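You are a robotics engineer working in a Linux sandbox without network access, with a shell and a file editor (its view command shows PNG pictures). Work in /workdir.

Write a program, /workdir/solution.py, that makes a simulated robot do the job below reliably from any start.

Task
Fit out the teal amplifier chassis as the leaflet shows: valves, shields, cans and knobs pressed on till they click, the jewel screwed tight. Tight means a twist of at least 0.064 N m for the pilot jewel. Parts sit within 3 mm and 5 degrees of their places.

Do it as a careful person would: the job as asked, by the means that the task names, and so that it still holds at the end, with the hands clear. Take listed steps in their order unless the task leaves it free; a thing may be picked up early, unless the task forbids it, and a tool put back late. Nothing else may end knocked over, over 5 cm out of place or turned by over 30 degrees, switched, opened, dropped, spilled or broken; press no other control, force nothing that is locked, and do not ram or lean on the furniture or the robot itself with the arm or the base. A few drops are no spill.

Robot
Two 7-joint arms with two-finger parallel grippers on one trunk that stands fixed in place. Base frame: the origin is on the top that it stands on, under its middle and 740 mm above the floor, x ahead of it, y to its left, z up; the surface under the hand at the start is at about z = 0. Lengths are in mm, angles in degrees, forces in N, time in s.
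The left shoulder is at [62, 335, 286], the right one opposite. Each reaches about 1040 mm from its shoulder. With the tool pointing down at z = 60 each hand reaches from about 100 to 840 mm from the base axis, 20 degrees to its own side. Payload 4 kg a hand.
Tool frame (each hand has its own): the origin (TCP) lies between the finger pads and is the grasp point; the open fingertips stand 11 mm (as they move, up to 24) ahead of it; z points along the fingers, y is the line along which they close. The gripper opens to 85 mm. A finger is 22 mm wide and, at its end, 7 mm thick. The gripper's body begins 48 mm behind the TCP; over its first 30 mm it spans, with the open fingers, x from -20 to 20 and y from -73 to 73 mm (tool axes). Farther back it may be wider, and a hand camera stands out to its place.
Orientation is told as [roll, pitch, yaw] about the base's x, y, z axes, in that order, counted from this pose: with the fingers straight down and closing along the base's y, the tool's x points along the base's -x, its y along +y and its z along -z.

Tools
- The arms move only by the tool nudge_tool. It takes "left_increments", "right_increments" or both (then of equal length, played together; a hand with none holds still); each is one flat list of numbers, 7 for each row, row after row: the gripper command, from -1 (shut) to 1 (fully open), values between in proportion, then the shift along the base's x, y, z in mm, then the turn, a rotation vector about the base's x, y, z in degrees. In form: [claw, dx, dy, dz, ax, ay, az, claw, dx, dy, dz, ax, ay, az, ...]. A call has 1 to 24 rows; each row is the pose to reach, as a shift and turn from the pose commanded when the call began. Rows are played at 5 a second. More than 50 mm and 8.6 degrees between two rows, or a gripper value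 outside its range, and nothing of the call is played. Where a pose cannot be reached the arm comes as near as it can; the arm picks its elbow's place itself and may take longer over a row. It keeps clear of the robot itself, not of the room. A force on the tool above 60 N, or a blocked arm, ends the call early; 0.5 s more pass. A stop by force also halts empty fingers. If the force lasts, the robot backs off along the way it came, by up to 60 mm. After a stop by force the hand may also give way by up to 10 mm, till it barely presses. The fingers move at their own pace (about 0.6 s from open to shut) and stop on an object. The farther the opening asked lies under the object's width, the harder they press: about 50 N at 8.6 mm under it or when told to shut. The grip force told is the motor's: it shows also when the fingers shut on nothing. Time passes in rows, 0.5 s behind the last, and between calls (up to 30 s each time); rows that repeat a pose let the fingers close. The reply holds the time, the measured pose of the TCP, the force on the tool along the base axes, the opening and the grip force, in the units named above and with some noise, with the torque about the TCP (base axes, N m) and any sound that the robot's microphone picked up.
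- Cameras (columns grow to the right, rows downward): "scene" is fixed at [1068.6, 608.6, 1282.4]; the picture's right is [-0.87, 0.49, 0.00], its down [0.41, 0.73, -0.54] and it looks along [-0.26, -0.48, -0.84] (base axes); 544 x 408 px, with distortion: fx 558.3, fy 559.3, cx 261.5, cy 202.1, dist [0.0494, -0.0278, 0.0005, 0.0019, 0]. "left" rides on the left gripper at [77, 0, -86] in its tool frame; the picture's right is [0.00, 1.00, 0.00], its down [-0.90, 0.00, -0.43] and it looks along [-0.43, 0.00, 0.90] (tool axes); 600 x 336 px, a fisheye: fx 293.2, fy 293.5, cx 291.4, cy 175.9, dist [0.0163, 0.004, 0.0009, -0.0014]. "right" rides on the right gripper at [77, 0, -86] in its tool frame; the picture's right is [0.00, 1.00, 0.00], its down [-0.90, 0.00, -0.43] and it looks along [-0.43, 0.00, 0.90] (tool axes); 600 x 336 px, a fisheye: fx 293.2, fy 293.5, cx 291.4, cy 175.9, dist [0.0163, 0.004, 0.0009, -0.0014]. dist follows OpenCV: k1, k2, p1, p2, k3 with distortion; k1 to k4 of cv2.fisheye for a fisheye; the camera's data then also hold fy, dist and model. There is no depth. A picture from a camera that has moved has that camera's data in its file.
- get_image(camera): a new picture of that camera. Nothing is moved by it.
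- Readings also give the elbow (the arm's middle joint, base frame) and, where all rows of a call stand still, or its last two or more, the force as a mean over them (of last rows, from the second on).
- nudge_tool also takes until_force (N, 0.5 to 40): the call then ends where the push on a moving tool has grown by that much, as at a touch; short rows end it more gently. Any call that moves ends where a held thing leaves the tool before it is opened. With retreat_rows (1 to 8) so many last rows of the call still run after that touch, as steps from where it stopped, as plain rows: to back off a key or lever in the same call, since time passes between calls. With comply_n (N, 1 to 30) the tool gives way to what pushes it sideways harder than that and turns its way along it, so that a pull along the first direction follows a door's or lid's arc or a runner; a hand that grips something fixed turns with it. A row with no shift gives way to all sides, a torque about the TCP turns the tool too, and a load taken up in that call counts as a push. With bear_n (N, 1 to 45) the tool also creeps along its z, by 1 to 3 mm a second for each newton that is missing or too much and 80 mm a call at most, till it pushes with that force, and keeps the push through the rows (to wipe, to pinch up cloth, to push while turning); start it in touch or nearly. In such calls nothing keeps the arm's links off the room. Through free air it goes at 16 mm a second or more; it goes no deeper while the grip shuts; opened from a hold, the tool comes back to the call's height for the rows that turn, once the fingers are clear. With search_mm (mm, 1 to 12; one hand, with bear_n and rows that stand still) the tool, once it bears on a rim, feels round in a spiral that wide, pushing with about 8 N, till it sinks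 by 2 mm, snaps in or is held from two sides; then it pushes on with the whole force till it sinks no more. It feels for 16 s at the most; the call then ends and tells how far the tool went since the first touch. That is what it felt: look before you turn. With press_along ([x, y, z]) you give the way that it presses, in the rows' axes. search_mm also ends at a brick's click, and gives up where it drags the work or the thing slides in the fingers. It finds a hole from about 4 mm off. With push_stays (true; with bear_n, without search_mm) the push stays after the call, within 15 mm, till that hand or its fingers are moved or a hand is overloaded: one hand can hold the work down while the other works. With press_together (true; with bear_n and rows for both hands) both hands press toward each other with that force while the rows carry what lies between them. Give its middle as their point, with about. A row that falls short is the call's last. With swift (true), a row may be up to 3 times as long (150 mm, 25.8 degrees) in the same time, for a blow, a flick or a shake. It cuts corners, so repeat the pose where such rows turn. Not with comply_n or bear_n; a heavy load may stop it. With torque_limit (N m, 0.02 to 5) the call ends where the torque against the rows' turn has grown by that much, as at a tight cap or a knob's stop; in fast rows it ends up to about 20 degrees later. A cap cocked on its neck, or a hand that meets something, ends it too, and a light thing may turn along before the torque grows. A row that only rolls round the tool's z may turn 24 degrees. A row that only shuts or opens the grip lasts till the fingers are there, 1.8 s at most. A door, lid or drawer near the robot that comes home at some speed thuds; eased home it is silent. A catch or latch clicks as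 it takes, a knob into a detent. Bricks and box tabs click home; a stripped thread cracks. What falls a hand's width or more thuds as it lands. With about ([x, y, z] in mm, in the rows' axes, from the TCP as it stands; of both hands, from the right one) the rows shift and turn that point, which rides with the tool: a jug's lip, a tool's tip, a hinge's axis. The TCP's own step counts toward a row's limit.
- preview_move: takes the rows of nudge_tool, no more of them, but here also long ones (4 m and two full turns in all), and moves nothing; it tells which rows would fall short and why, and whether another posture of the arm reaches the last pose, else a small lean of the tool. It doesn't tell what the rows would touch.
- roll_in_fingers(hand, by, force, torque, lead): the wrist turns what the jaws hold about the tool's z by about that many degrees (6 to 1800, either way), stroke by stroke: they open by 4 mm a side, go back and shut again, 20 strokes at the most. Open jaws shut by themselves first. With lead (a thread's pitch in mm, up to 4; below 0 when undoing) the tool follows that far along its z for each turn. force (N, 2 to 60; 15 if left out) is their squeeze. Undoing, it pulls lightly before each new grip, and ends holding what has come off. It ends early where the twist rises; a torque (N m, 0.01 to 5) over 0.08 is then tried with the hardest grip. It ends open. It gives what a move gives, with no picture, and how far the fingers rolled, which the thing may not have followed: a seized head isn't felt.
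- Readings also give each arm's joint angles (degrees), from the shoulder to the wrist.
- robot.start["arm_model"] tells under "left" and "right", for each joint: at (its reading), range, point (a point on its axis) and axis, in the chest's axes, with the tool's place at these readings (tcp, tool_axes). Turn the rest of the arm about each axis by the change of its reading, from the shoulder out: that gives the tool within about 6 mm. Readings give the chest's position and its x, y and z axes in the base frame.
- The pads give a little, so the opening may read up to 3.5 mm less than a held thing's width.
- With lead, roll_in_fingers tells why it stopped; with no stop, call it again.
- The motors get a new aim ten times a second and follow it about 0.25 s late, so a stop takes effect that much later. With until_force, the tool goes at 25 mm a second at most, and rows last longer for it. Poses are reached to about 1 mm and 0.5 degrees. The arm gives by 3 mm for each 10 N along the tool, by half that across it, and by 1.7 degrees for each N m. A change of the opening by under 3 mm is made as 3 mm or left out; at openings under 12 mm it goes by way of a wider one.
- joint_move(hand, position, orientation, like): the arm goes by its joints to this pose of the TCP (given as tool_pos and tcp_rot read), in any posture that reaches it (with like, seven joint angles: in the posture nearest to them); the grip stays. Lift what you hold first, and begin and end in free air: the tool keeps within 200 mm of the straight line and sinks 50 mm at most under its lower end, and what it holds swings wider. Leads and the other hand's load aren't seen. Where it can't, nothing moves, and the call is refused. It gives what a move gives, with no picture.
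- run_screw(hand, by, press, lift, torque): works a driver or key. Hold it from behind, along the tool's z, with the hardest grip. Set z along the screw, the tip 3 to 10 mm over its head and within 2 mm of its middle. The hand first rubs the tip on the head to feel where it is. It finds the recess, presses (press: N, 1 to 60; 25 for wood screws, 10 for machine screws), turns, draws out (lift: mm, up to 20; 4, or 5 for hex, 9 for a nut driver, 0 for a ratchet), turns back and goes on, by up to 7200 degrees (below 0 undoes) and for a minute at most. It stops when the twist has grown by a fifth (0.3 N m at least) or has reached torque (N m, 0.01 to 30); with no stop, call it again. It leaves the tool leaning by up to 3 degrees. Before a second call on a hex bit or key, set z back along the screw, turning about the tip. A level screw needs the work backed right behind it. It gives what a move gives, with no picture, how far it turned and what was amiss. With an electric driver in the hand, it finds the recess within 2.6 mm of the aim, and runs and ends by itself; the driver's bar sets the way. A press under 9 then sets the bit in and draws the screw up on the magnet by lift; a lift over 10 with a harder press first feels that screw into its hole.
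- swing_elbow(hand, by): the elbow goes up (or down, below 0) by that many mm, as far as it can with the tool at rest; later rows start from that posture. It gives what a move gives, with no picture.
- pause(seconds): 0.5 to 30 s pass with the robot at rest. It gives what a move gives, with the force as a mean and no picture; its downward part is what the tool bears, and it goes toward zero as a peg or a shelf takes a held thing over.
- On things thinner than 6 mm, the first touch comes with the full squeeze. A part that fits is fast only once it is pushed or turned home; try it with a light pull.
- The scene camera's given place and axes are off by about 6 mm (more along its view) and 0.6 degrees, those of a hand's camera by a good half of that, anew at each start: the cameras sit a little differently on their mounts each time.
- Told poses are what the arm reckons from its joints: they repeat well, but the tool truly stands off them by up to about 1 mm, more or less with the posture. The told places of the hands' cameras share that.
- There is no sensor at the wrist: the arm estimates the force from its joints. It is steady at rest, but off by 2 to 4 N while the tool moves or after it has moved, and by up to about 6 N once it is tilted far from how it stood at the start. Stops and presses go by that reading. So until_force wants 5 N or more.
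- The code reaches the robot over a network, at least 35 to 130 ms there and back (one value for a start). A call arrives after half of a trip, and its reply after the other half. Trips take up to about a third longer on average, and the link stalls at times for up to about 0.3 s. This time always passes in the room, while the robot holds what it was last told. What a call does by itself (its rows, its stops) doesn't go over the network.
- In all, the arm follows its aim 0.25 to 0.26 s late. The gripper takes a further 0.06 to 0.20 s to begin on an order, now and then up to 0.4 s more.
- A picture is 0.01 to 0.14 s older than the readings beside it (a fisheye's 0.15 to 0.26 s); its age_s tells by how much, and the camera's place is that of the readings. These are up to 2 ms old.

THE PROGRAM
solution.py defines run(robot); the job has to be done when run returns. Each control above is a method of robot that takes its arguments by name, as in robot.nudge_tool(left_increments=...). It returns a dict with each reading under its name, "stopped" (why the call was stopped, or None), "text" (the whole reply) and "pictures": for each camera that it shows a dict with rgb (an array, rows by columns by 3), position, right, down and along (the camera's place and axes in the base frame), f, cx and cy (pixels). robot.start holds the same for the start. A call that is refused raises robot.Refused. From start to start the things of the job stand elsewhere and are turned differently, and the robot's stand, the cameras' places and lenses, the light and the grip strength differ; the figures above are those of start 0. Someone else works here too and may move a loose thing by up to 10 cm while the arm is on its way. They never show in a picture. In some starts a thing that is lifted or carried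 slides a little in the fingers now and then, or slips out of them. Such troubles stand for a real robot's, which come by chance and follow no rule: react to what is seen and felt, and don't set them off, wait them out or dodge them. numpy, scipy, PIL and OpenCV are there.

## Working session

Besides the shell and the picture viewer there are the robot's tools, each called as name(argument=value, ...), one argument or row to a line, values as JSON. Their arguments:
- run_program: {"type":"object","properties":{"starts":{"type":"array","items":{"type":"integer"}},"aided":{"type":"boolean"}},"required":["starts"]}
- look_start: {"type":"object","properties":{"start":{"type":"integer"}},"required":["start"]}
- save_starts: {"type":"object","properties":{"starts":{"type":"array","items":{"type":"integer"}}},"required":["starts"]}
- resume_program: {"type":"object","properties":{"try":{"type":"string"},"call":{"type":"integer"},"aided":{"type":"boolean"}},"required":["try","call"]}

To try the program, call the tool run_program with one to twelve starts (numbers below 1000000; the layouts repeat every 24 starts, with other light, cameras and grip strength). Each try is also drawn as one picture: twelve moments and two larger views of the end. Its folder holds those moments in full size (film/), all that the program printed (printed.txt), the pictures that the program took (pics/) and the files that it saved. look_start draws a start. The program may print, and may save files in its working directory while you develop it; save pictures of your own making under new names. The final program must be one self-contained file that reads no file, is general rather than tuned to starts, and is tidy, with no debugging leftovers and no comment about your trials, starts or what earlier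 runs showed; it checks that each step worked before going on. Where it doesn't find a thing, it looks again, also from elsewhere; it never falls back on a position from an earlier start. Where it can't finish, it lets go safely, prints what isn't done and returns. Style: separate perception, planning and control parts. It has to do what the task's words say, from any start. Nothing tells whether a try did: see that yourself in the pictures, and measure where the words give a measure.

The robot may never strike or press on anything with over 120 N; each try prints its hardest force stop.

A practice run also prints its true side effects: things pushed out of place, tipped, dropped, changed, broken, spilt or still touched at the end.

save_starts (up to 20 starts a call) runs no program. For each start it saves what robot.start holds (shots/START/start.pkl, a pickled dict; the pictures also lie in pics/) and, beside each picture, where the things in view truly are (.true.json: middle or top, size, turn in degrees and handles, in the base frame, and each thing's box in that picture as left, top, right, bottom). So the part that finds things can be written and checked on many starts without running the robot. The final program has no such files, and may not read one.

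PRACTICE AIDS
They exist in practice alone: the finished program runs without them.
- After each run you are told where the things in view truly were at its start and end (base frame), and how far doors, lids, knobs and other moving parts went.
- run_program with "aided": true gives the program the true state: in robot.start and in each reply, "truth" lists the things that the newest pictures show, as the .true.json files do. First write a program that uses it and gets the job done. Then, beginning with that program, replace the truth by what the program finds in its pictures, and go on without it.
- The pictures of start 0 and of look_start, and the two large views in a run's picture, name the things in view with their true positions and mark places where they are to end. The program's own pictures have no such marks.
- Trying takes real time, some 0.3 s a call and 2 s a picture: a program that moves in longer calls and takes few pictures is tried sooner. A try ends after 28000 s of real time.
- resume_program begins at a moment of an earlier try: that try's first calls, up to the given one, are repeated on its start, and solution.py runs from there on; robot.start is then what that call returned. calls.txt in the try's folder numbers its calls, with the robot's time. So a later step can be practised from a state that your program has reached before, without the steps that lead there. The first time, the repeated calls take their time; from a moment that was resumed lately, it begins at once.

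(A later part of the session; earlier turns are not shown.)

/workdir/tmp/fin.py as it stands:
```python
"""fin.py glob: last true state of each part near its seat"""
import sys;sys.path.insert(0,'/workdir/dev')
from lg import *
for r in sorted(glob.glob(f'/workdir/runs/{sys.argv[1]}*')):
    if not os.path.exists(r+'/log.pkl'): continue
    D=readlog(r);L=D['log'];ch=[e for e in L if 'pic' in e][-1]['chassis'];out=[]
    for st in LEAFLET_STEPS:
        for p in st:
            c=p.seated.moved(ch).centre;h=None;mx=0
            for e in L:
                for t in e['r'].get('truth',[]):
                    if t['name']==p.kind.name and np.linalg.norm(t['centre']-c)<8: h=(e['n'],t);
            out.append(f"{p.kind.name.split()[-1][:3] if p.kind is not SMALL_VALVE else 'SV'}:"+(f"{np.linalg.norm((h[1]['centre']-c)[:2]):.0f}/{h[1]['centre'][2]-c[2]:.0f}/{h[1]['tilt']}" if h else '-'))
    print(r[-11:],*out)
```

run_program(
  starts=[59,61,62,63,64,65,66,67,68,69,70,71],
  aided=true,
)

```text
start 59: the program ran to its end; ended at 2197 s after 1115 calls; force stops 0; side effects: none; picture: runs/032_start59/film.png
truly, at the start (base frame, mm): valve amplifier chassis middle [615.0, 10.0, 62.0], turned 90.0 degrees; small valve middle [519.0, 419.0, 10.0], turned 21.0 degrees; small valve middle [714.0, 218.0, 22.0], turned -94.0 degrees; small valve middle [697.0, 380.0, 22.0], turned 46.0 degrees; valve shield middle [521.0, 372.0, 25.0], turned -77.0 degrees; valve shield middle [642.0, 341.0, 25.0], turned 173.0 degrees; valve shield middle [765.0, -261.0, 25.0], turned -158.0 degrees; power valve middle [525.0, -325.0, 60.0], turned -90.0 degrees; power valve middle [619.0, 419.0, 26.0], turned 21.0 degrees; rectifier valve middle [814.0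, -361.0, 24.0], turned -101.0 degrees; capacitor can middle [757.0, -398.0, 16.0], turned 118.0 degrees; capacitor can middle [688.0, -399.0, 16.0], turned 59.0 degrees; control knob middle [467.0, -300.0, 10.0], turned -25.0 degrees; control knob middle [514.0, -421.0, 10.0], turned -56.0 degrees; control knob middle [746.0, 338.0, 22.0], turned -106.0 degrees; control knob middle [746.0, 386.0, 22.0], turned -136.0 degrees
truly, at the end (base frame, mm): valve amplifier chassis middle [616.0, 10.0, 62.0], turned 90.0 degrees; small valve middle [614.0, 72.0, 86.0], turned 86.0 degrees; small valve middle [614.0, 10.0, 86.0], turned 86.0 degrees; valve shield middle [614.0, 134.0, 88.0], turned -173.0 degrees; valve shield middle [614.0, 73.0, 88.0], turned 113.0 degrees; valve shield middle [614.0, 10.0, 88.0], turned -94.0 degrees; power valve middle [550.0, 22.0, 105.0], turned 41.0 degrees; power valve middle [550.0, 90.0, 105.0], turned 126.0 degrees; rectifier valve middle [550.0, -46.0, 98.0], turned -94.0 degrees; capacitor can middle [620.0, -62.0, 88.0], turned 164.0 degrees; capacitor can middle [620.0, -130.0, 88.0], turned -63.0 degrees; control knob middle [678.0, 146.0, 70.0], turned 148.0 degrees; control knob middle [678.0, 84.0, 70.0], turned -177.0 degrees; control knob middle [678.0, -40.0, 70.0], turned 118.0 degrees; control knob middle [678.0, 22.0, 70.0], turned -136.0 degrees; pilot jewel middle [682.0, -130.0, 71.0], turned -7.0 degrees
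[532] valve shield: the part slipped out
[615] valve shield: the part slipped out
[1115] All parts are fitted.
[1115] cpu 124 calls 1115 pics 268 MB 348

start 61: the program ran to its end; ended at 2553 s after 1334 calls; force stops 0; side effects: none; picture: runs/032_start61/film.png
truly, at the start (base frame, mm): valve amplifier chassis middle [533.0, -16.0, 62.0], turned -99.0 degrees; small valve middle [594.0, 280.0, 22.0], turned -95.0 degrees; small valve middle [523.0, 392.0, 10.0], turned -102.0 degrees; small valve middle [594.0, 336.0, 22.0], turned 35.0 degrees; valve shield middle [625.0, 220.0, 43.0], turned -90.0 degrees; valve shield middle [629.0, 370.0, 13.0], turned -48.0 degrees; valve shield middle [528.0, -452.0, 13.0], turned 135.0 degrees; power valve middle [737.0, -317.0, 30.0], turned -109.0 degrees; power valve middle [408.0, 311.0, 24.0], turned 146.0 degrees; rectifier valve middle [727.0, -239.0, 28.0], turned 97.0 degrees; capacitor can middle [341.0, -292.0, 16.0], turned 13.0 degrees; capacitor can middle [364.0, -193.0, 16.0], turned -62.0 degrees; control knob middle [666.0, -419.0, 22.0], turned 115.0 degrees; control knob middle [646.0, -327.0, 22.0], turned -4.0 degrees; control knob middle [674.0, 249.0, 22.0], turned -87.0 degrees; control knob middle [700.0, 152.0, 22.0], turned 24.0 degrees
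truly, at the end (base frame, mm): valve amplifier chassis middle [538.0, -15.0, 62.0], turned -100.0 degrees; valve shield middle [540.0, -15.0, 88.0], turned 127.0 degrees; valve shield middle [519.0, -137.0, 88.0], turned 163.0 degrees; valve shield middle [530.0, -76.0, 88.0], turned 132.0 degrees; power valve middle [590.0, -105.0, 105.0], turned -95.0 degrees; power valve middle [601.0, -38.0, 105.0], turned 72.0 degrees; rectifier valve middle [613.0, 29.0, 98.0], turned -80.0 degrees; capacitor can middle [558.0, 124.0, 88.0], turned 91.0 degrees; capacitor can middle [546.0, 57.0, 88.0], turned -139.0 degrees; control knob middle [475.0, -16.0, 70.0], turned -150.0 degrees; control knob middle [465.0, -77.0, 70.0], turned -97.0 degrees; control knob middle [454.0, -138.0, 70.0], turned 12.0 degrees; control knob middle [486.0, 45.0, 70.0], turned -157.0 degrees; pilot jewel middle [497.0, 134.0, 71.0], turned 160.0 degrees; red patch lead middle [600.0, -496.0, 3.0]; green patch plug middle [393.0, 424.0, 7.0], turned 80.0 degrees
[688] valve shield: something is in the part's way
[709] valve shield: the part is not where it was
[731] valve shield: the chassis is not where it was
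[853] valve shield: something is in the part's way
[1331] All parts are fitted.
[1331] cpu 142 calls 1331 pics 279 MB 363

start 62: the program ran to its end; ended at 2032 s after 1027 calls; force stops 1, the hardest at 60 N; side effects: none; picture: runs/032_start62/film.png
truly, at the start (base frame, mm): valve amplifier chassis middle [595.0, -16.0, 62.0], turned 79.0 degrees; small valve middle [512.0, 308.0, 22.0], turned -22.0 degrees; small valve middle [674.0, 255.0, 22.0], turned -93.0 degrees; small valve middle [585.0, 297.0, 22.0], turned -141.0 degrees; valve shield middle [446.0, 364.0, 18.0], turned 133.0 degrees; valve shield middle [647.0, 324.0, 25.0], turned -164.0 degrees; valve shield middle [577.0, -282.0, 25.0], turned -156.0 degrees; power valve middle [383.0, -305.0, 18.0], turned 114.0 degrees; power valve middle [475.0, 220.0, 60.0], turned -90.0 degrees; rectifier valve middle [722.0, -326.0, 28.0], turned -42.0 degrees; capacitor can middle [436.0, -489.0, 16.0], turned 44.0 degrees; capacitor can middle [657.0, -379.0, 28.0], turned 13.0 degrees; control knob middle [566.0, -456.0, 12.0], turned -56.0 degrees; control knob middle [762.0, -425.0, 15.0], turned 47.0 degrees; control knob middle [700.0, 220.0, 22.0], turned -90.0 degrees; control knob middle [575.0, 360.0, 10.0], turned 147.0 degrees
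truly, at the end (base frame, mm): valve amplifier chassis middle [596.0, -16.0, 62.0], turned 79.0 degrees; small valve middle [594.0, -15.0, 86.0], turned 71.0 degrees; small valve middle [606.0, 45.0, 86.0], turned 86.0 degrees; valve shield middle [594.0, -15.0, 88.0], turned -25.0 degrees; valve shield middle [618.0, 106.0, 88.0], turned 77.0 degrees; valve shield middle [606.0, 45.0, 88.0], turned -48.0 degrees; power valve middle [547.0, 75.0, 105.0], turned -70.0 degrees; power valve middle [534.0, 9.0, 105.0], turned 75.0 degrees; rectifier valve middle [521.0, -58.0, 98.0], turned 162.0 degrees; capacitor can middle [573.0, -154.0, 88.0], turned -155.0 degrees; capacitor can middle [586.0, -87.0, 88.0], turned -135.0 degrees; control knob middle [671.0, 45.0, 70.0], turned -19.0 degrees; control knob middle [659.0, -16.0, 70.0], turned 13.0 degrees; control knob middle [683.0, 106.0, 70.0], turned 59.0 degrees; control knob middle [647.0, -77.0, 70.0], turned -32.0 degrees; pilot jewel middle [634.0, -166.0, 71.0], turned -30.0 degrees
[1027] All parts are fitted.
[1027] cpu 117 calls 1027 pics 231 MB 292

start 63: the program ran to its end; ended at 1747 s after 809 calls; force stops 1, the hardest at 60 N; side effects: none; picture: runs/032_start63/film.png
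truly, at the start (base frame, mm): valve amplifier chassis middle [666.0, 1.0, 62.0], turned -91.0 degrees; small valve middle [496.0, 423.0, 10.0], turned 50.0 degrees; small valve middle [612.0, 226.0, 22.0], turned 107.0 degrees; small valve middle [532.0, 381.0, 22.0], turned 124.0 degrees; valve shield middle [697.0, 280.0, 25.0], turned -56.0 degrees; valve shield middle [651.0, 369.0, 25.0], turned -73.0 degrees; valve shield middle [569.0, -358.0, 25.0], turned 3.0 degrees; power valve middle [438.0, -180.0, 18.0], turned 177.0 degrees; power valve middle [525.0, 270.0, 60.0], turned -90.0 degrees; rectifier valve middle [424.0, -274.0, 16.0], turned -138.0 degrees; capacitor can middle [768.0, -297.0, 28.0], turned -7.0 degrees; capacitor can middle [493.0, -338.0, 28.0], turned 14.0 degrees; control knob middle [546.0, -409.0, 10.0], turned 43.0 degrees; control knob middle [792.0, -396.0, 10.0], turned 21.0 degrees; control knob middle [700.0, 232.0, 22.0], turned -66.0 degrees; control knob middle [727.0, 425.0, 12.0], turned 180.0 degrees
truly, at the end (base frame, mm): valve amplifier chassis middle [666.0, 1.0, 62.0], turned -91.0 degrees; small valve middle [496.0, 423.0, 10.0], turned 50.0 degrees; small valve middle [612.0, 226.0, 22.0], turned 107.0 degrees; small valve middle [532.0, 381.0, 22.0], turned 124.0 degrees; valve shield middle [697.0, 280.0, 25.0], turned -56.0 degrees; valve shield middle [652.0, 369.0, 25.0], turned -73.0 degrees; valve shield middle [569.0, -358.0, 25.0], turned 3.0 degrees; power valve middle [540.0, -106.0, 30.0], turned 175.0 degrees; power valve middle [731.0, -12.0, 105.0], turned -55.0 degrees; rectifier valve middle [733.0, 56.0, 98.0], turned -64.0 degrees; capacitor can middle [768.0, -297.0, 28.0], turned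 -7.0 degrees; capacitor can middle [493.0, -338.0, 28.0], turned 14.0 degrees; control knob middle [546.0, -409.0, 10.0], turned 43.0 degrees; control knob middle [792.0, -396.0, 10.0], turned 21.0 degrees; control knob middle [700.0, 232.0, 22.0], turned -66.0 degrees; control knob middle [727.0, 425.0, 12.0], turned 180.0 degrees
ve: no part is at hand
[482] power valve: no part is at hand
[548] power valve: no part is at hand
[612] power valve: no part is at hand
[682] power valve: no part is at hand
[751] power valve: no part is at hand
[808] power valve: no part is at hand
[809] Not fitted: power valve, small valve, small valve, small valve, valve shield, valve shield, valve shield, capacitor can, capacitor can, pilot jewel, control knob, control knob, control knob, control knob
[809] cpu 130 calls 809 pics 271 MB 418

start 64: the program ran to its end; ended at 2215 s after 1097 calls; force stops 0; side effects: none; picture: runs/032_start64/film.png
truly, at the start (base frame, mm): valve amplifier chassis middle [674.0, 55.0, 62.0], turned -168.0 degrees; small valve middle [701.0, 261.0, 22.0], turned 106.0 degrees; small valve middle [691.0, 390.0, 22.0], turned -66.0 degrees; small valve middle [568.0, 262.0, 22.0], turned -92.0 degrees; valve shield middle [633.0, 272.0, 25.0], turned -98.0 degrees; valve shield middle [538.0, 454.0, 21.0], turned 178.0 degrees; valve shield middle [751.0, -260.0, 25.0], turned -137.0 degrees; power valve middle [733.0, -340.0, 18.0], turned -91.0 degrees; power valve middle [755.0, 406.0, 30.0], turned -19.0 degrees; rectifier valve middle [642.0, -365.0, 16.0], turned -80.0 degrees; capacitor can middle [747.0, -144.0, 28.0], turned -139.0 degrees; capacitor can middle [826.0, -213.0, 28.0], turned -94.0 degrees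; control knob middle [539.0, -182.0, 22.0], turned 30.0 degrees; control knob middle [531.0, -353.0, 10.0], turned -40.0 degrees; control knob middle [643.0, 468.0, 10.0], turned 150.0 degrees; control knob middle [772.0, 304.0, 22.0], turned -54.0 degrees
truly, at the end (base frame, mm): valve amplifier chassis middle [676.0, 54.0, 62.0], turned -167.0 degrees; small valve middle [615.0, 39.0, 86.0], turned 147.0 degrees; small valve middle [555.0, 26.0, 86.0], turned 86.0 degrees; small valve middle [676.0, 53.0, 86.0], turned 102.0 degrees; valve shield middle [555.0, 26.0, 88.0], turned 138.0 degrees; valve shield middle [615.0, 39.0, 88.0], turned 66.0 degrees; valve shield middle [676.0, 52.0, 88.0], turned 67.0 degrees; power valve middle [678.0, -13.0, 105.0], turned 121.0 degrees; power valve middle [612.0, -27.0, 105.0], turned 123.0 degrees; rectifier valve middle [745.0, 2.0, 98.0], turned -63.0 degrees; capacitor can middle [811.0, 89.0, 88.0], turned 74.0 degrees; capacitor can middle [745.0, 74.0, 88.0], turned 162.0 degrees; control knob middle [650.0, 112.0, 70.0], turned -136.0 degrees; control knob middle [529.0, 85.0, 70.0], turned -81.0 degrees; control knob middle [590.0, 99.0, 70.0], turned -80.0 degrees; control knob middle [711.0, 126.0, 70.0], turned -82.0 degrees
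[133] rectifier valve: something is in the part's way
[696] capacitor can: the part slipped out
[852] pilot jewel: the arm fell short
[1097] All parts are fitted.
[1097] cpu 119 calls 1097 pics 249 MB 308

start 65: the program ran to its end; ended at 1833 s after 914 calls; force stops 0; side effects: none; picture: runs/032_start65/film.png
truly, at the start (base frame, mm): valve amplifier chassis middle [567.0, 51.0, 62.0], turned -4.0 degrees; small valve middle [443.0, 327.0, 22.0], turned 71.0 degrees; small valve middle [594.0, 357.0, 10.0], turned -113.0 degrees; small valve middle [608.0, 194.0, 22.0], turned 84.0 degrees; valve shield middle [585.0, 250.0, 25.0], turned 133.0 degrees; valve shield middle [665.0, 261.0, 25.0], turned 88.0 degrees; valve shield middle [544.0, -257.0, 25.0], turned -119.0 degrees; power valve middle [625.0, -465.0, 20.0], turned 179.0 degrees; power valve middle [475.0, 220.0, 60.0], turned -90.0 degrees; rectifier valve middle [332.0, -257.0, 16.0], turned -8.0 degrees; capacitor can middle [739.0, -449.0, 16.0], turned -147.0 degrees; capacitor can middle [442.0, -347.0, 27.0], turned -94.0 degrees; control knob middle [503.0, -330.0, 22.0], turned 5.0 degrees; control knob middle [490.0, -442.0, 12.0], turned 178.0 degrees; control knob middle [520.0, 360.0, 10.0], turned -159.0 degrees; control knob middle [703.0, 360.0, 10.0], turned 139.0 degrees
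truly, at the end (base frame, mm): valve amplifier chassis middle [567.0, 51.0, 62.0], turned -4.0 degrees; small valve middle [629.0, 49.0, 86.0], turned -64.0 degrees; small valve middle [568.0, 53.0, 86.0], turned -139.0 degrees; valve shield middle [691.0, 44.0, 88.0], turned -70.0 degrees; valve shield middle [568.0, 53.0, 88.0], turned -40.0 degrees; valve shield middle [629.0, 49.0, 88.0], turned -153.0 degrees; power valve middle [584.0, 116.0, 105.0], turned 19.0 degrees; power valve middle [652.0, 111.0, 105.0], turned -139.0 degrees; rectifier valve middle [517.0, 121.0, 98.0], turned -4.0 degrees; capacitor can middle [428.0, 58.0, 88.0], turned -71.0 degrees; capacitor can middle [495.0, 53.0, 88.0], turned -128.0 degrees; control knob middle [698.0, -21.0, 70.0], turned -146.0 degrees; control knob middle [513.0, -7.0, 70.0], turned 101.0 degrees; control knob middle [636.0, -16.0, 70.0], turned -99.0 degrees; control knob middle [575.0, -11.0, 70.0], turned -131.0 degrees; pilot jewel middle [423.0, -4.0, 71.0], turned 152.0 degrees
[914] All parts are fitted.
[914] cpu 122 calls 914 pics 211 MB 278

start 66: the program ran to its end; ended at 1890 s after 941 calls; force stops 0; side effects: none; picture: runs/032_start66/film.png
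truly, at the start (base frame, mm): valve amplifier chassis middle [615.0, 10.0, 62.0], turned 90.0 degrees; small valve middle [574.0, 418.0, 10.0], turned 61.0 degrees; small valve middle [647.0, 234.0, 22.0], turned 56.0 degrees; small valve middle [497.0, 424.0, 10.0], turned 151.0 degrees; valve shield middle [607.0, 219.0, 25.0], turned -113.0 degrees; valve shield middle [645.0, 369.0, 25.0], turned -140.0 degrees; valve shield middle [585.0, -293.0, 25.0], turned -92.0 degrees; power valve middle [519.0, -440.0, 18.0], turned -82.0 degrees; power valve middle [525.0, 270.0, 60.0], turned -90.0 degrees; rectifier valve middle [736.0, -388.0, 16.0], turned 88.0 degrees; capacitor can middle [356.0, -221.0, 16.0], turned 153.0 degrees; capacitor can middle [465.0, -209.0, 23.0], turned 147.0 degrees; control knob middle [552.0, -219.0, 22.0], turned -137.0 degrees; control knob middle [814.0, -196.0, 15.0], turned -23.0 degrees; control knob middle [751.0, 253.0, 22.0], turned 55.0 degrees; control knob middle [720.0, 339.0, 22.0], turned -5.0 degrees
truly, at the end (base frame, mm): valve amplifier chassis middle [616.0, 10.0, 62.0], turned 90.0 degrees; small valve middle [614.0, 72.0, 86.0], turned 72.0 degrees; small valve middle [614.0, 10.0, 86.0], turned -67.0 degrees; valve shield middle [614.0, 134.0, 88.0], turned -93.0 degrees; valve shield middle [614.0, 10.0, 88.0], turned 42.0 degrees; valve shield middle [614.0, 72.0, 88.0], turned 61.0 degrees; power valve middle [549.0, 90.0, 105.0], turned -22.0 degrees; power valve middle [550.0, 22.0, 105.0], turned 17.0 degrees; rectifier valve middle [550.0, -46.0, 98.0], turned -124.0 degrees; capacitor can middle [620.0, -62.0, 88.0], turned -166.0 degrees; capacitor can middle [620.0, -130.0, 88.0], turned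 -100.0 degrees; control knob middle [678.0, 22.0, 70.0], turned -109.0 degrees; control knob middle [678.0, 146.0, 70.0], turned -9.0 degrees; control knob middle [678.0, 84.0, 70.0], turned 29.0 degrees; control knob middle [678.0, -40.0, 70.0], turned -51.0 degrees; pilot jewel middle [682.0, -130.0, 71.0], turned -103.0 degrees
[941] All parts are fitted.
[941] cpu 113 calls 941 pics 222 MB 286

start 67: the program ran to its end; ended at 2306 s after 1155 calls; force stops 0; side effects: none; picture: runs/032_start67/film.png
truly, at the start (base frame, mm): valve amplifier chassis middle [644.0, 25.0, 62.0], turned 175.0 degrees; small valve middle [550.0, 261.0, 22.0], turned 13.0 degrees; small valve middle [753.0, 180.0, 22.0], turned -3.0 degrees; small valve middle [724.0, 221.0, 22.0], turned -22.0 degrees; valve shield middle [560.0, 364.0, 19.0], turned 21.0 degrees; valve shield middle [662.0, 330.0, 25.0], turned 143.0 degrees; valve shield middle [554.0, -453.0, 13.0], turned -48.0 degrees; power valve middle [832.0, -276.0, 21.0], turned -90.0 degrees; power valve middle [610.0, 385.0, 18.0], turned 85.0 degrees; rectifier valve middle [452.0, -242.0, 16.0], turned -150.0 degrees; capacitor can middle [458.0, -301.0, 21.0], turned -132.0 degrees; capacitor can middle [647.0, -276.0, 28.0], turned 180.0 degrees; control knob middle [816.0, -241.0, 10.0], turned 125.0 degrees; control knob middle [727.0, -419.0, 22.0], turned -67.0 degrees; control knob middle [564.0, 208.0, 22.0], turned 134.0 degrees; control knob middle [700.0, 275.0, 22.0], turned 81.0 degrees
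truly, at the end (base frame, mm): valve amplifier chassis middle [645.0, 25.0, 62.0], turned 175.0 degrees; small valve middle [583.0, 28.0, 86.0], turned 72.0 degrees; small valve middle [521.0, 33.0, 86.0], turned 87.0 degrees; valve shield middle [521.0, 33.0, 88.0], turned 31.0 degrees; valve shield middle [645.0, 23.0, 88.0], turned 57.0 degrees; valve shield middle [583.0, 28.0, 88.0], turned 3.0 degrees; power valve middle [627.0, -40.0, 105.0], turned 155.0 degrees; power valve middle [560.0, -34.0, 105.0], turned -100.0 degrees; rectifier valve middle [695.0, -46.0, 98.0], turned -162.0 degrees; capacitor can middle [717.0, 22.0, 88.0], turned -71.0 degrees; capacitor can middle [785.0, 17.0, 88.0], turned 97.0 degrees; control knob middle [515.0, 98.0, 70.0], turned 65.0 degrees; control knob middle [638.0, 87.0, 70.0], turned -161.0 degrees; control knob middle [700.0, 82.0, 70.0], turned -56.0 degrees; control knob middle [577.0, 93.0, 70.0], turned 45.0 degrees; pilot jewel middle [790.0, 78.0, 71.0], turned -174.0 degrees
[426] valve shield: the part slipped out
[923] control knob: the part slipped out
[1155] All parts are fitted.
[1155] cpu 126 calls 1155 pics 263 MB 412

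start 68: the program ran to its end; ended at 3368 s after 1700 calls; force stops 0; side effects: none; picture: runs/032_start68/film.png
truly, at the start (base frame, mm): valve amplifier chassis middle [535.0, -63.0, 62.0], turned -96.0 degrees; small valve middle [444.0, 365.0, 12.0], turned 151.0 degrees; small valve middle [603.0, 368.0, 10.0], turned 38.0 degrees; small valve middle [515.0, 321.0, 22.0], turned 31.0 degrees; valve shield middle [689.0, 225.0, 25.0], turned 110.0 degrees; valve shield middle [435.0, 282.0, 25.0], turned 168.0 degrees; valve shield middle [624.0, -323.0, 25.0], turned -91.0 degrees; power valve middle [475.0, -375.0, 60.0], turned -90.0 degrees; power valve middle [475.0, 220.0, 60.0], turned -90.0 degrees; rectifier valve middle [342.0, -282.0, 16.0], turned -32.0 degrees; capacitor can middle [765.0, -442.0, 16.0], turned 78.0 degrees; capacitor can middle [492.0, -453.0, 16.0], turned 124.0 degrees; control knob middle [672.0, -464.0, 10.0], turned 83.0 degrees; control knob middle [767.0, -268.0, 10.0], turned -134.0 degrees; control knob middle [633.0, 364.0, 10.0], turned 45.0 degrees; control knob middle [697.0, 159.0, 22.0], turned -9.0 degrees
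truly, at the end (base frame, mm): valve amplifier chassis middle [535.0, -63.0, 62.0], turned -96.0 degrees; small valve middle [531.0, -125.0, 86.0], turned -72.0 degrees; small valve middle [524.0, -187.0, 86.0], turned -13.0 degrees; small valve middle [538.0, -63.0, 86.0], turned -122.0 degrees; valve shield middle [694.0, 185.0, 25.0], turned 89.0 degrees; valve shield middle [537.0, -63.0, 89.0], turned 169.0 degrees; valve shield middle [531.0, -125.0, 88.0], turned 167.0 degrees; power valve middle [600.0, -82.0, 105.0], turned -33.0 degrees; power valve middle [592.0, -150.0, 105.0], turned -133.0 degrees; rectifier valve middle [606.0, -14.0, 98.0], turned -168.0 degrees; capacitor can middle [765.0, -442.0, 16.0], turned 78.0 degrees; capacitor can middle [492.0, -453.0, 16.0], turned 124.0 degrees; control knob middle [672.0, -464.0, 10.0], turned 83.0 degrees; control knob middle [767.0, -268.0, 10.0], turned -134.0 degrees; control knob middle [633.0, 364.0, 10.0], turned 45.0 degrees; control knob middle [697.0, 158.0, 22.0], turned -9.0 degrees
[770] valve shield: the part slipped out
[1700] CAP
[1700] cpu 258 calls 1700 pics 591 MB 485

start 69: the program ran to its end; ended at 2093 s after 1066 calls; force stops 3, the hardest at 60 N; side effects: va shield2 on the floor; picture: runs/032_start69/film.png
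truly, at the start (base frame, mm): valve amplifier chassis middle [615.0, -40.0, 62.0], turned 90.0 degrees; small valve middle [574.0, 257.0, 22.0], turned 148.0 degrees; small valve middle [713.0, 279.0, 22.0], turned -6.0 degrees; small valve middle [690.0, 232.0, 22.0], turned 23.0 degrees; valve shield middle [683.0, 376.0, 15.0], turned -165.0 degrees; valve shield middle [511.0, 355.0, 21.0], turned 132.0 degrees; valve shield middle [705.0, -422.0, 25.0], turned -83.0 degrees; power valve middle [706.0, -461.0, 18.0], turned 88.0 degrees; power valve middle [525.0, 220.0, 60.0], turned -90.0 degrees; rectifier valve middle [773.0, -368.0, 28.0], turned 112.0 degrees; capacitor can middle [553.0, -348.0, 28.0], turned 25.0 degrees; capacitor can middle [425.0, -370.0, 16.0], turned -151.0 degrees; control knob middle [568.0, -272.0, 22.0], turned -130.0 degrees; control knob middle [812.0, -265.0, 16.0], turned 169.0 degrees; control knob middle [751.0, 323.0, 22.0], turned 142.0 degrees; control knob middle [689.0, 187.0, 22.0], turned -7.0 degrees
truly, at the end (base frame, mm): valve amplifier chassis middle [615.0, -40.0, 62.0], turned 90.0 degrees; small valve middle [614.0, 22.0, 86.0], turned 84.0 degrees; valve shield middle [614.0, 84.0, 88.0], turned -14.0 degrees; valve shield middle [613.0, -40.0, 88.0], turned -172.0 degrees; valve shield middle [2020.0, 287.0, -727.0], turned 149.0 degrees; power valve middle [548.0, 38.0, 105.0], turned 52.0 degrees; power valve middle [549.0, -28.0, 105.0], turned 97.0 degrees; rectifier valve middle [549.0, -96.0, 98.0], turned 33.0 degrees; capacitor can middle [553.0, -348.0, 28.0], turned 25.0 degrees; capacitor can middle [425.0, -370.0, 16.0], turned -151.0 degrees; control knob middle [568.0, -272.0,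 22.0], turned -130.0 degrees; control knob middle [812.0, -265.0, 16.0], turned 169.0 degrees; control knob middle [752.0, 323.0, 22.0], turned 142.0 degrees; control knob middle [689.0, 187.0, 22.0], turned -7.0 degrees; pilot jewel middle [692.0, -280.0, 23.0], turned -33.0 degrees; green patch plug middle [443.0, 424.0, 7.0], turned 80.0 degrees
way
[557] valve shield: the part is not where it was
[697] valve shield: no part is at hand
[751] valve shield: no part is at hand
[814] valve shield: no part is at hand
[872] valve shield: no part is at hand
[948] valve shield: no part is at hand
[1007] valve shield: no part is at hand
[1063] valve shield: no part is at hand
[1066] Not fitted: valve shield, capacitor can, capacitor can, pilot jewel, control knob, control knob, control knob, control knob
[1066] cpu 160 calls 1066 pics 314 MB 535

start 70: the program ran to its end; ended at 2310 s after 1237 calls; force stops 0; side effects: none; picture: runs/032_start70/film.png
truly, at the start (base frame, mm): valve amplifier chassis middle [615.0, -77.0, 62.0], turned 86.0 degrees; small valve middle [702.0, 199.0, 22.0], turned -24.0 degrees; small valve middle [662.0, 281.0, 22.0], turned -108.0 degrees; small valve middle [438.0, 169.0, 22.0], turned -98.0 degrees; valve shield middle [577.0, 173.0, 25.0], turned -43.0 degrees; valve shield middle [520.0, 340.0, 25.0], turned 28.0 degrees; valve shield middle [623.0, -457.0, 15.0], turned -179.0 degrees; power valve middle [632.0, -314.0, 30.0], turned 161.0 degrees; power valve middle [649.0, 154.0, 30.0], turned -28.0 degrees; rectifier valve middle [362.0, -290.0, 16.0], turned 36.0 degrees; capacitor can middle [456.0, -443.0, 21.0], turned -91.0 degrees; capacitor can middle [383.0, -364.0, 16.0], turned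 -119.0 degrees; control knob middle [580.0, -358.0, 22.0], turned 65.0 degrees; control knob middle [735.0, -443.0, 10.0], turned -170.0 degrees; control knob middle [507.0, 159.0, 22.0], turned -147.0 degrees; control knob middle [644.0, 354.0, 16.0], turned 45.0 degrees
truly, at the end (base frame, mm): valve amplifier chassis middle [616.0, -76.0, 62.0], turned 86.0 degrees; small valve middle [623.0, 48.0, 86.0], turned 86.0 degrees; small valve middle [619.0, -14.0, 86.0], turned 86.0 degrees; valve shield middle [614.0, -76.0, 88.0], turned -153.0 degrees; valve shield middle [456.0, -7.0, 43.0], turned -143.0 degrees; valve shield middle [623.0, 48.0, 88.0], turned -127.0 degrees; power valve middle [551.0, -59.0, 105.0], turned 117.0 degrees; power valve middle [556.0, 8.0, 105.0], turned 89.0 degrees; rectifier valve middle [546.0, -127.0, 98.0], turned -22.0 degrees; capacitor can middle [615.0, -148.0, 88.0], turned -95.0 degrees; capacitor can middle [609.0, -216.0, 88.0], turned 32.0 degrees; control knob middle [679.0, -69.0, 70.0], turned -180.0 degrees; control knob middle [688.0, 55.0, 70.0], turned -109.0 degrees; control knob middle [683.0, -7.0, 70.0], turned -41.0 degrees; control knob middle [674.0, -131.0, 70.0], turned -77.0 degrees; pilot jewel middle [671.0, -221.0, 71.0], turned -18.0 degrees
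[675] valve shield: the part did not find the mouth of its mount
[714] valve shield: something is in the part's way
[1237] All parts are fitted.
[1237] cpu 110 calls 1237 pics 238 MB 297

start 71: the program ran to its end; ended at 1960 s after 1018 calls; force stops 0; side effects: none; picture: runs/032_start71/film.png
truly, at the start (base frame, mm): valve amplifier chassis middle [627.0, 27.0, 62.0], turned 66.0 degrees; small valve middle [584.0, 409.0, 15.0], turned 28.0 degrees; small valve middle [524.0, 405.0, 16.0], turned 143.0 degrees; small valve middle [748.0, 380.0, 22.0], turned 1.0 degrees; valve shield middle [624.0, 364.0, 25.0], turned -115.0 degrees; valve shield middle [683.0, 412.0, 13.0], turned -178.0 degrees; valve shield middle [622.0, -273.0, 25.0], turned 134.0 degrees; power valve middle [653.0, -408.0, 25.0], turned -65.0 degrees; power valve middle [525.0, 270.0, 60.0], turned -90.0 degrees; rectifier valve middle [729.0, -282.0, 28.0], turned -174.0 degrees; capacitor can middle [784.0, -393.0, 16.0], turned 56.0 degrees; capacitor can middle [486.0, -411.0, 16.0], turned -156.0 degrees; control knob middle [579.0, -369.0, 22.0], turned -2.0 degrees; control knob middle [814.0, -228.0, 10.0], turned 84.0 degrees; control knob middle [617.0, 301.0, 22.0], turned -90.0 degrees; control knob middle [701.0, 357.0, 22.0], turned 79.0 degrees
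truly, at the end (base frame, mm): valve amplifier chassis middle [628.0, 27.0, 62.0], turned 66.0 degrees; small valve middle [626.0, 27.0, 86.0], turned -33.0 degrees; small valve middle [651.0, 84.0, 86.0], turned 163.0 degrees; valve shield middle [626.0, 27.0, 88.0], turned 28.0 degrees; valve shield middle [677.0, 141.0, 88.0], turned 93.0 degrees; valve shield middle [651.0, 84.0, 88.0], turned -79.0 degrees; power valve middle [572.0, 65.0, 105.0], turned 33.0 degrees; power valve middle [600.0, 127.0, 105.0], turned -67.0 degrees; rectifier valve middle [545.0, 2.0, 98.0], turned -48.0 degrees; capacitor can middle [602.0, -41.0, 88.0], turned 127.0 degrees; capacitor can middle [575.0, -103.0, 88.0], turned -75.0 degrees; control knob middle [689.0, 12.0, 70.0], turned -96.0 degrees; control knob middle [664.0, -44.0, 70.0], turned 36.0 degrees; control knob middle [715.0, 69.0, 70.0], turned 152.0 degrees; control knob middle [740.0, 126.0, 70.0], turned -77.0 degrees; pilot jewel middle [631.0, -128.0, 71.0], turned 45.0 degrees
[1018] All parts are fitted.
[1018] cpu 127 calls 1018 pics 227 MB 291
```

```bash
cd /workdir; tail -2 nets/n6.log; python3 tmp/fin.py 032; sed -n '/PICK.*shield/,$p' runs/032_start70/trace.txt | cut -c1-250 | head -60
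```

```text
13750 5239 ce 0.5438 off 5.87 axis 0.316
14000 5310 ce 0.5350 off 5.84 axis 0.313
032_start59 val:1/0/0 val:2/0/0 val:2/0/0 SV:2/0/0 SV:2/0/0 SV:1/0/1 shi:2/0/0 shi:2/0/0 shi:2/0/0 can:1/0/0 can:1/0/0 jew:- kno:2/0/0 kno:2/0/0 kno:2/0/0 kno:2/0/0
032_start61 val:2/0/0 val:2/0/0 val:2/0/0 SV:2/0/1 SV:2/0/1 SV:1/0/1 shi:2/0/0 shi:2/0/0 shi:2/0/0 can:2/0/0 can:2/0/0 jew:- kno:3/0/0 kno:2/0/0 kno:3/0/0 kno:2/0/0
032_start62 val:1/0/0 val:1/0/0 val:1/0/0 SV:0/0/1 SV:1/0/1 SV:1/0/0 shi:0/0/0 shi:1/0/0 shi:1/0/0 can:1/0/0 can:1/0/0 jew:- kno:1/0/0 kno:1/0/0 kno:1/0/0 kno:1/0/0
032_start63 val:1/0/0 val:2/0/1 val:- SV:- SV:- SV:- shi:- shi:- shi:- can:- can:- jew:- kno:- kno:- kno:- kno:-
032_start64 val:1/1/0 val:1/1/0 val:1/1/0 SV:1/1/0 SV:1/1/0 SV:1/1/0 shi:1/0/0 shi:1/0/0 shi:1/0/0 can:0/1/0 can:1/1/0 jew:- kno:1/0/0 kno:1/0/0 kno:1/0/0 kno:1/0/0
032_start65 val:2/0/0 val:1/0/0 val:1/0/0 SV:2/0/0 SV:1/0/0 SV:1/0/1 shi:2/0/0 shi:1/0/0 shi:1/0/0 can:2/0/0 can:1/0/0 jew:- kno:1/0/0 kno:2/0/0 kno:1/0/0 kno:1/0/0
032_start66 val:1/1/0 val:1/1/0 val:1/1/1 SV:1/1/0 SV:1/1/0 SV:1/1/0 shi:1/0/0 shi:1/0/0 shi:1/0/0 can:1/1/0 can:1/1/0 jew:- kno:1/0/0 kno:1/0/0 kno:1/0/0 kno:1/0/0
032_start67 val:0/0/0 val:0/0/0 val:1/0/0 SV:1/0/0 SV:0/0/0 SV:0/0/0 shi:1/0/0 shi:0/0/0 shi:0/0/0 can:1/0/0 can:0/0/0 jew:- kno:0/0/0 kno:0/0/0 kno:1/0/0 kno:0/0/0
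032_start68 val:1/0/1 val:0/0/0 val:1/0/0 SV:1/0/2 SV:0/0/0 SV:1/0/0 shi:1/1/0 shi:0/0/0 shi:- can:- can:- jew:- kno:- kno:- kno:- kno:-
032_start69 val:1/0/0 val:1/0/0 val:2/0/3 SV:1/0/0 SV:1/0/1 SV:1/0/1 shi:1/0/0 shi:- shi:1/0/0 can:- can:- jew:- kno:- kno:- kno:- kno:-
032_start70 val:2/1/0 val:1/1/0 val:1/1/1 SV:2/1/1 SV:2/1/1 SV:1/1/0 shi:2/0/0 shi:2/0/0 shi:1/0/0 can:1/1/0 can:2/1/0 jew:- kno:2/0/0 kno:2/0/0 kno:1/0/0 kno:1/0/0
032_start71 val:1/0/0 val:2/0/0 val:2/0/0 SV:1/0/0 SV:1/0/0 SV:2/0/0 shi:1/0/0 shi:1/0/0 shi:2/0/0 can:1/0/0 can:1/0/0 jew:- kno:1/0/0 kno:1/0/0 kno:2/0/0 kno:2/0/0
[381 t728] PICK left valve shield [522.0, 340.0, 25.0] err [1.1, -0.2, 0.5] tilt 90/90 sure 1.9 lean 60 grip 30 merit 10.3 -> SEAT
[393 t751]   held err [0.5, 0.0, -0.3] tilt 0/1 | seen
[395 t753]   held err [-0.1, 0.7, -0.9] tilt 0/1 | seen
[405 t768]   pushes 2 [61.3,0.7,57.3]@15/3 [61.4,1.2,56.2]@23/6S
[427 t820] PICK right valve shield [623.0, -457.0, 15.0] err [0.0, 0.0, 0.0] tilt 85/85 sure 1.0 lean 25 grip 60 merit 7.3 -> ('UP', [649.0, -323.0, 43.0])
[439 t844]   held err [-0.3, 0.2, 0.1] tilt 0/1 | seen
[452 t867] PICK right valve shield [649.0, -323.0, 43.0] err [-1.3, 1.4, -0.0] tilt 0/0 sure 3.8 lean 15 grip 15 merit 13.2 -> SEAT
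[464 t894]   held err [0.8, -0.8, 0.5] tilt 0/0 | seen
[466 t896]   held err [0.8, -0.1, -0.1] tilt 0/0 | seen
[488 t924]   pushes 4 [124.4,1.4,64.8]@16/6 [124.4,1.7,64.9]@15/5 [123.5,-0.2,58.2]@15/6 [123.1,0.3,56.9]@25/8S
[497 t951] PICK right valve shield [577.0, 174.0, 25.0] err [-1.4, 1.4, 0.5] tilt 90/90 sure 2.3 lean 33 grip 60 merit 5.5 -> SEAT
[509 t979]   held err [-0.3, 0.4, -0.6] tilt 0/0 | seen
[511 t981]   held err [-0.7, -0.7, -0.4] tilt 0/1 | seen
[562 t1039]   pushes 8 [-0.2,2.3,65.0]@15/6 [0.6,1.9,64.8]@14/5 [0.1,1.0,64.6]@16/4 [-1.0,2.0,64.5]@16/4 [0.1,2.6,65.0]@14/5 [-1.2,3.0,64.7]@14/5 [1.0,1.1,64.8]@14/5 [-1.2,0.4,64.6]@16/4
[565 t1042]   held err [-0.3, -0.6, -0.4] tilt 0/1 | seen
[567 t1044]   held err [-0.1, -0.8, -0.1] tilt 0/1 | seen
[620 t1107]   pushes 8 [0.5,2.2,64.4]@17/5 [-0.2,-0.8,64.5]@17/5 [-1.0,3.1,64.5]@17/3 [1.4,1.8,64.7]@16/4 [-2.1,1.8,64.7]@14/3 [0.0,3.1,64.8]@15/5 [0.6,-0.2,64.6]@17/4 [1.4,0.2,64.6]@15/3
[623 t1111]   held err [-0.3, 0.1, -0.4] tilt 0/1 | seen
[625 t1113]   held err [-0.6, 0.3, 0.2] tilt 0/1 | seen
[674 t1169]   pushes 8 [-1.5,2.5,64.6]@14/3 [-1.1,3.2,64.6]@14/3 [-2.2,0.9,64.7]@14/4 [1.5,2.3,64.5]@15/5 [1.0,3.1,64.6]@15/5 [-0.7,3.6,64.5]@15/3 [-0.4,0.1,64.6]@16/4 [-0.7,3.4,64.6]@15/4
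[675 t1170] valve shield: the part did not find the mouth of its mount
[675 t1170]   RECOVER [('left', None, 'heard: snap')]
[680 t1185]   held err [-0.2, -0.3, 0.0] tilt 0/1 | seen foot moved [-2.1, 0.0, 0.7] 0 ev 70
[695 t1215] PICK right valve shield [454.0, -66.0, 43.0] err [-0.2, 0.8, -0.0] tilt 0/0 sure 3.0 lean 15 grip 15 merit 13.9 -> SEAT
[711 t1250]   held err [-0.6, -1.2, -0.1] tilt 0/0 | seen
[713 t1252]   held err [-0.0, -0.9, -0.2] tilt 0/0 | seen
[714 t1254] valve shield: something is in the part's way
[714 t1254]   RECOVER [('right', "stopped in row 7 (right hand): the force on the tool changed by as much as was asked; the commanded pose now lies on the row's line, as far along as the tool got", '')]
[719 t1266]   held err [-0.2, 0.4, 0.8] tilt 0/0 | seen foot moved [-0.5, -0.0, -0.7] 1 ev 16
[744 t1321] PICK right valve shield [454.0, -68.0, 43.0] err [-0.3, 1.0, -0.0] tilt 0/0 sure 3.0 lean 0 grip 0 merit 15.2 -> SEAT
[755 t1344]   held err [-0.2, -0.3, 0.9] tilt 0/0 | seen
[757 t1346]   held err [-0.5, -0.3, 0.2] tilt 0/0 | seen
[791 t1386]   pushes 6 [0.1,1.7,64.7]@14/4 [-0.5,2.7,65.0]@15/5 [0.9,2.1,64.7]@16/5 [-1.4,1.1,64.8]@16/6 [-0.5,0.4,58.2]@16/6 [-0.6,1.0,57.0]@21/8S
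[804 t1415] PICK right capacitor can [383.0, -363.0, 16.0] err [-0.1, 1.1, -0.2] tilt 90/91 sure 3.7 lean 30 grip 60 merit 8.8 -> SEAT
[817 t1441]   held err [-0.5, 0.3, 0.0] tilt 0/1 | seen
[819 t1444]   held err [-0.2, 1.0, 0.7] tilt 0/1 | seen
[848 t1477]   pushes 6 [-139.5,-4.9,59.6]@16/4 [-139.3,-5.1,59.3]@28/5 [-139.5,-9.0,69.2]@16/4 [-139.4,-5.0,59.4]@15/4 [-139.1,-5.4,59.5]@28/6 [-139.1,-4.9,58.1]@33/5S
[869 t1520] PICK right capacitor can [457.0, -444.0, 20.0] err [-0.9, 0.3, -0.0] tilt 74/73 sure 3.4 lean 29 grip 45 merit 8.6 -> ('UP', [664.0, -338.0, 42.0])
[882 t1546]   held err [0.2, 0.7, 0.8] tilt 0/2 | seen
[896 t1568] PICK right capacitor can [664.0, -338.0, 42.0] err [0.0, 0.0, 0.0] tilt 0/0 sure 1.0 lean 15 grip 15 merit 12.9 -> SEAT
[907 t1590]   held err [-0.2, 0.1, 0.3] tilt 0/0 | seen
[909 t1593]   held err [0.4, -0.2, 0.5] tilt 0/0 | seen
[939 t1626]   pushes 6 [-71.8,-3.7,69.6]@16/5 [-73.1,-3.5,69.2]@15/5 [-70.8,-4.2,69.6]@15/5 [-72.1,-6.0,59.9]@14/5 [-72.1,-6.1,59.8]@27/5 [-72.3,-5.4,58.7]@32/7S
[952 t1658] PICK right control knob [580.0, -357.0, 22.0] err [-1.2, 1.5, -0.0] tilt 0/0 sure 3.7 lean 15 grip 15 merit 13.2 -> SEAT
[961 t1674]   held err [0.0, 0.4, -0.4] tilt 0/0 | seen
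[963 t1677]   held err [-0.8, 0.1, -0.3] tilt 0/0 | seen
[976 t1692]   pushes 2 [12.2,-63.1,61.2]@11/1 [12.0,-63.3,60.0]@31/8S
[983 t1705] PICK left control knob [507.0, 161.0, 22.0] err [-0.8, 1.6, 0.0] tilt 0/0 sure 3.7 lean 15 grip 15 merit 12.9 -> SEAT
[995 t1732]   held err [-0.0, -0.7, -0.1] tilt 0/0 | seen
[997 t1736]   held err [-0.1, -0.8, -0.2] tilt 0/0 | seen foot moved [-0.5, -0.0, -1.0] 0 ev 21
[1010 t1751]   pushes 2 [72.8,-63.5,61.4]@10/2 [72.9,-63.5,60.0]@31/9S
[1027 t1790] PICK right valve shield [620.0, -13.0, 96.0] err [0.0, 0.0, 0.0] tilt 0/0 sure 1.0 lean 0 grip 0 merit 1.2 -> ('UP', [454.0, -8.0, 43.0])
[1038 t1818]   held err [-1.0, -0.1, -0.4] tilt 0/0 | seen
[1051 t1842] PICK right control knob [734.0, -442.0, 10.0] err [-1.0, 1.5, -0.0] tilt 0/0 sure 3.7 lean 15 grip 15 merit 11.5 -> SEAT
[1060 t1858]   held err [-2.1, 0.5, 0.2] tilt 0/0 | seen
[1062 t1861]   held err [-1.8, 0.2, 0.3] tilt 0/0 | seen
[1072 t1875]   pushes 3 [135.8,-63.1,71.7]@10/4 spiral[135.7,-61.3,61.1] [135.9,-61.8,59.7]@14/7S
[1096 t1933] PICK right pilot jewel [606.0, -406.0, 23.0]  sure 3.5 lean 0 grip 0 merit 12.9 -> SEAT
[1106 t1955]   held  | seen
[1108 t1958]   held  | seen foot moved [0.0, -0.0, 0.2] 0 ev 18
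```

```bash
cd /workdir && sed -n '/PICK.*shield/,$p' runs/032_start69/trace.txt | cut -c1-250 | head -34; echo; cut -c1-250 runs/032_start63/trace.txt | head -24; echo; sed -n '/PICK.*shield/,$p' runs/032_start68/trace.txt | cut -c1-200 | head -50
```

```text
[421 t813] PICK left valve shield [510.0, 354.0, 19.0] err [-0.9, -0.8, -1.9] tilt 106/106 sure 3.2 lean 46 grip 60 merit 7.4 -> ('UP', [672.0, 260.0, 43.0])
[434 t843]   held err [-0.6, -2.2, -0.6] tilt 0/0 | seen foot moved [-0.6, 0.0, 1.0] 1 ev 54
[446 t866] PICK left valve shield [672.0, 262.0, 43.0] err [-0.1, -0.4, -0.0] tilt 0/0 sure 3.7 lean 15 grip 15 merit 13.0 -> SEAT
[461 t899]   held err [-0.0, 0.0, 0.5] tilt 0/0 | seen
[464 t903]   held err [-0.0, -0.1, 0.6] tilt 0/0 | seen
[487 t931]   pushes 4 [-0.7,1.5,65.2]@16/5 [-0.8,2.4,65.3]@16/4 [0.7,2.1,57.3]@16/7S [0.7,2.1,57.3]@16/7S
[498 t960] PICK right valve shield [711.0, -459.0, 13.0] err [0.1, -1.3, 0.5] tilt 90/90 sure 0.0 lean 0 grip 90 merit 5.2 -> ('LIE', [700.0, -371.0, 26.0])
[509 t986]   held err [-1.0, 0.5, 0.8] tilt 90/90 | seen foot moved [-1.9, -0.0, 0.5] 1 ev 70
[520 t1006] PICK right valve shield [700.0, -373.0, 25.0] err [0.4, -0.7, 0.5] tilt 90/90 sure 1.1 lean 45 grip 45 merit 8.7 -> SEAT
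[534 t1032]   held err [-0.5, -0.7, -1.0] tilt 0/179 | seen foot moved [-1.0, -0.0, -0.5] 0 ev 22
[536 t1036]   held err [-0.5, -0.3, 0.3] tilt 0/140 | seen foot moved [0.4, -0.0, 0.1] 0 ev 16
[537 t1039] valve shield: something is in the part's way
[537 t1039]   RECOVER [('left', None, 'heard: snap'), ('right', "stopped in row 14 (right hand): the force on the tool changed by as much as was asked; the commanded pose now lies on the row's line, as far along as the tool got", '')]
[539 t1043]   held err [0.3, -0.0, -0.4] tilt 0/99 | seen
[557 t1082] valve shield: the part is not where it was
[557 t1082]   RECOVER [('right', None, 'heard: thud, thudheard: thud, thud, thud')]
[566 t1100] PICK left valve shield [681.0, 376.0, 16.0] err [-1.6, 0.4, 0.9] tilt 95/95 sure 3.0 lean 35 grip 60 merit 5.2 -> ('UP', [672.0, 260.0, 43.0])
[577 t1124]   held err [0.0, -0.3, -0.7] tilt 0/0 | seen foot moved [0.1, 0.0, 0.4] 1 ev 34
[589 t1145] PICK left valve shield [673.0, 259.0, 43.0] err [0.6, -0.8, -0.0] tilt 0/0 sure 3.7 lean 0 grip 0 merit 13.1 -> SEAT
[599 t1162]   held err [0.4, 0.3, -0.0] tilt 0/0 | seen
[601 t1164]   held err [-0.1, -0.4, 0.3] tilt 0/1 | seen
[624 t1192]   pushes 4 [123.2,1.4,64.8]@16/4 [123.5,2.3,65.0]@15/4 [124.5,1.3,58.1]@14/5 [124.5,2.0,57.0]@20/6S
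[689 t1324]   UNTANGLE right [60.0, -44.0, 99.0, 113.0, 10.0, 71.0, 77.0] 89
[697 t1342]   survey 16 8
[697 t1342] valve shield: no part is at hand
[697 t1342]   RECOVER [('left', None, 'heard: snap')]
[751 t1448]   survey 16 8
[751 t1448] valve shield: no part is at hand
[751 t1448]   RECOVER []
[814 t1575]   survey 16 8
[814 t1575] valve shield: no part is at hand
[814 t1575]   RECOVER []
[872 t1687]   survey 16 8
[872 t1687] valve shield: no part is at hand

[60 t120]   survey 16 0
[92 t199] chassis [667.1, 0.9] -91.0 49 16
[104 t242] PICK left rectifier valve [426.0, -273.0, 16.0] err [1.8, 0.6, 0.0] tilt 90/91 sure 3.4 lean 15 grip 105 merit 7.2 -> ('LIE', [506.0, -95.0, 28.0])
[118 t276]   held err [-0.5, -0.3, 0.5] tilt 90/91 | seen foot moved [-1.3, -0.0, -0.2] 0 ev 70
[128 t293] PICK left rectifier valve [508.0, -96.0, 28.0] err [0.8, -0.9, -0.0] tilt 90/91 sure 3.4 lean 30 grip 60 merit 10.4 -> SEAT
[140 t314]   held err [0.2, -0.2, 1.6] tilt 0/4 | seen foot moved [1.7, -0.0, 1.5] 1 ev 27
[140 t314] rectifier valve: the part cannot be set down there from this grip
[140 t314]   RECOVER []
[142 t318]   held err [-0.5, -0.8, 0.3] tilt 0/0 | seen foot moved [0.2, -0.0, -0.1] 0 ev 64
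[155 t341] PICK left rectifier valve [506.0, 70.0, 52.0] err [0.0, 0.0, 0.0] tilt 0/0 sure 1.0 lean 15 grip 15 merit 13.9 -> SEAT
[167 t365]   held err [0.1, -0.6, 0.9] tilt 0/0 | seen
[169 t369]   held err [0.3, 0.1, 0.8] tilt 0/0 | seen
[180 t382]   pushes 3 [-55.5,65.2,63.6]@15/5 [-55.4,65.5,58.8]@17/2S [-55.4,65.5,58.8]@17/2S
[190 t405] PICK left power valve [525.0, 269.0, 59.0] err [0.5, -1.0, -1.5] tilt 0/0 sure 3.7 lean 30 grip 30 merit 12.0 -> SEAT
[200 t425]   held err [0.5, -0.5, 16.8] tilt 0/1 | seen
[203 t429]   held err [0.4, -0.6, 0.4] tilt 0/1 | seen
[215 t444]   pushes 3 [12.7,64.7,63.1]@15/4 [13.5,65.2,58.3]@20/4S [13.5,65.2,58.3]@20/4S
[228 t478] PICK right power valve [440.0, -180.0, 18.0] err [1.6, -0.3, 0.5] tilt 90/93 sure 3.8 lean 30 grip 60 merit 9.3 -> SEAT
[236 t494] power valve: the part slipped out
[236 t494]   RECOVER [('left', None, 'heard: snap'), ('right', 'stopped in row 10 (right hand): the held thing left the tool; the commanded pose is now the measured one', '')]
[297 t612]   survey 16 2
[355 t733]   survey 16 2
[355 t733] power valve: no part is at hand
[355 t733]   RECOVER []

[666 t1323] PICK right valve shield [436.0, 282.0, 25.0] err [1.0, 0.4, 0.5] tilt 90/90 sure 3.1 lean 30 grip 60 merit 10.4 -> SEAT
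[676 t1342]   held err [-0.4, 0.4, -0.2] tilt 0/0 | seen
[678 t1344]   held err [-0.2, 0.5, -0.4] tilt 0/0 | seen
[692 t1362]   pushes 3 [0.3,2.8,64.2]@14/3 [0.2,1.8,57.3]@16/4 [0.0,1.7,56.0]@29/6S
[712 t1403] PICK right valve shield [624.0, -322.0, 25.0] err [0.4, 1.2, 0.5] tilt 90/90 sure 2.7 lean 30 grip 60 merit 6.6 -> SEAT
[722 t1421]   UNTANGLE right [-0.0, 71.0, -2.0, 21.0, 0.0, 118.0, -2.0] 4
[732 t1438]   held err [-0.1, 0.6, -0.4] tilt 0/0 | seen
[734 t1440]   held err [-0.3, -0.2, 0.6] tilt 0/0 | seen
[750 t1460]   pushes 3 [61.2,1.8,64.9]@18/6 [61.8,1.8,58.0]@16/4 [62.1,2.0,55.4]@33/4S
[761 t1486] PICK left valve shield [690.0, 226.0, 25.0] err [0.6, 0.7, 0.5] tilt 90/90 sure 1.9 lean 0 grip 90 merit 6.8 -> ('LIE', [725.0, 20.0, 26.0])
[770 t1504] valve shield: the part slipped out
[770 t1504]   RECOVER [('left', 'stopped in row 7 (left hand): the held thing left the tool; the commanded pose is now the measured one', ''), ('right', None, 'heard: snapheard: pop')]
[825 t1603]   survey 16 7
[890 t1735]   survey 16 7
[960 t1876]   survey 16 7
[1027 t2005]   survey 16 7
[1094 t2142]   survey 16 7
[1163 t2276]   survey 16 7
[1234 t2422]   survey 16 7
[1303 t2574]   UNTANGLE right [59.0, -51.0, 103.0, 113.0, 18.0, 69.0, 23.0] 111
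[1313 t2596]   survey 16 7
[1383 t2734]   survey 16 7
[1453 t2874]   survey 16 7
[1516 t3001]   survey 16 7
[1580 t3125]   survey 16 7
[1652 t3274]   survey 16 7
[1700 t3368] CAP
[1700 t3368] cpu 258 calls 1700 pics 591 MB 485
```

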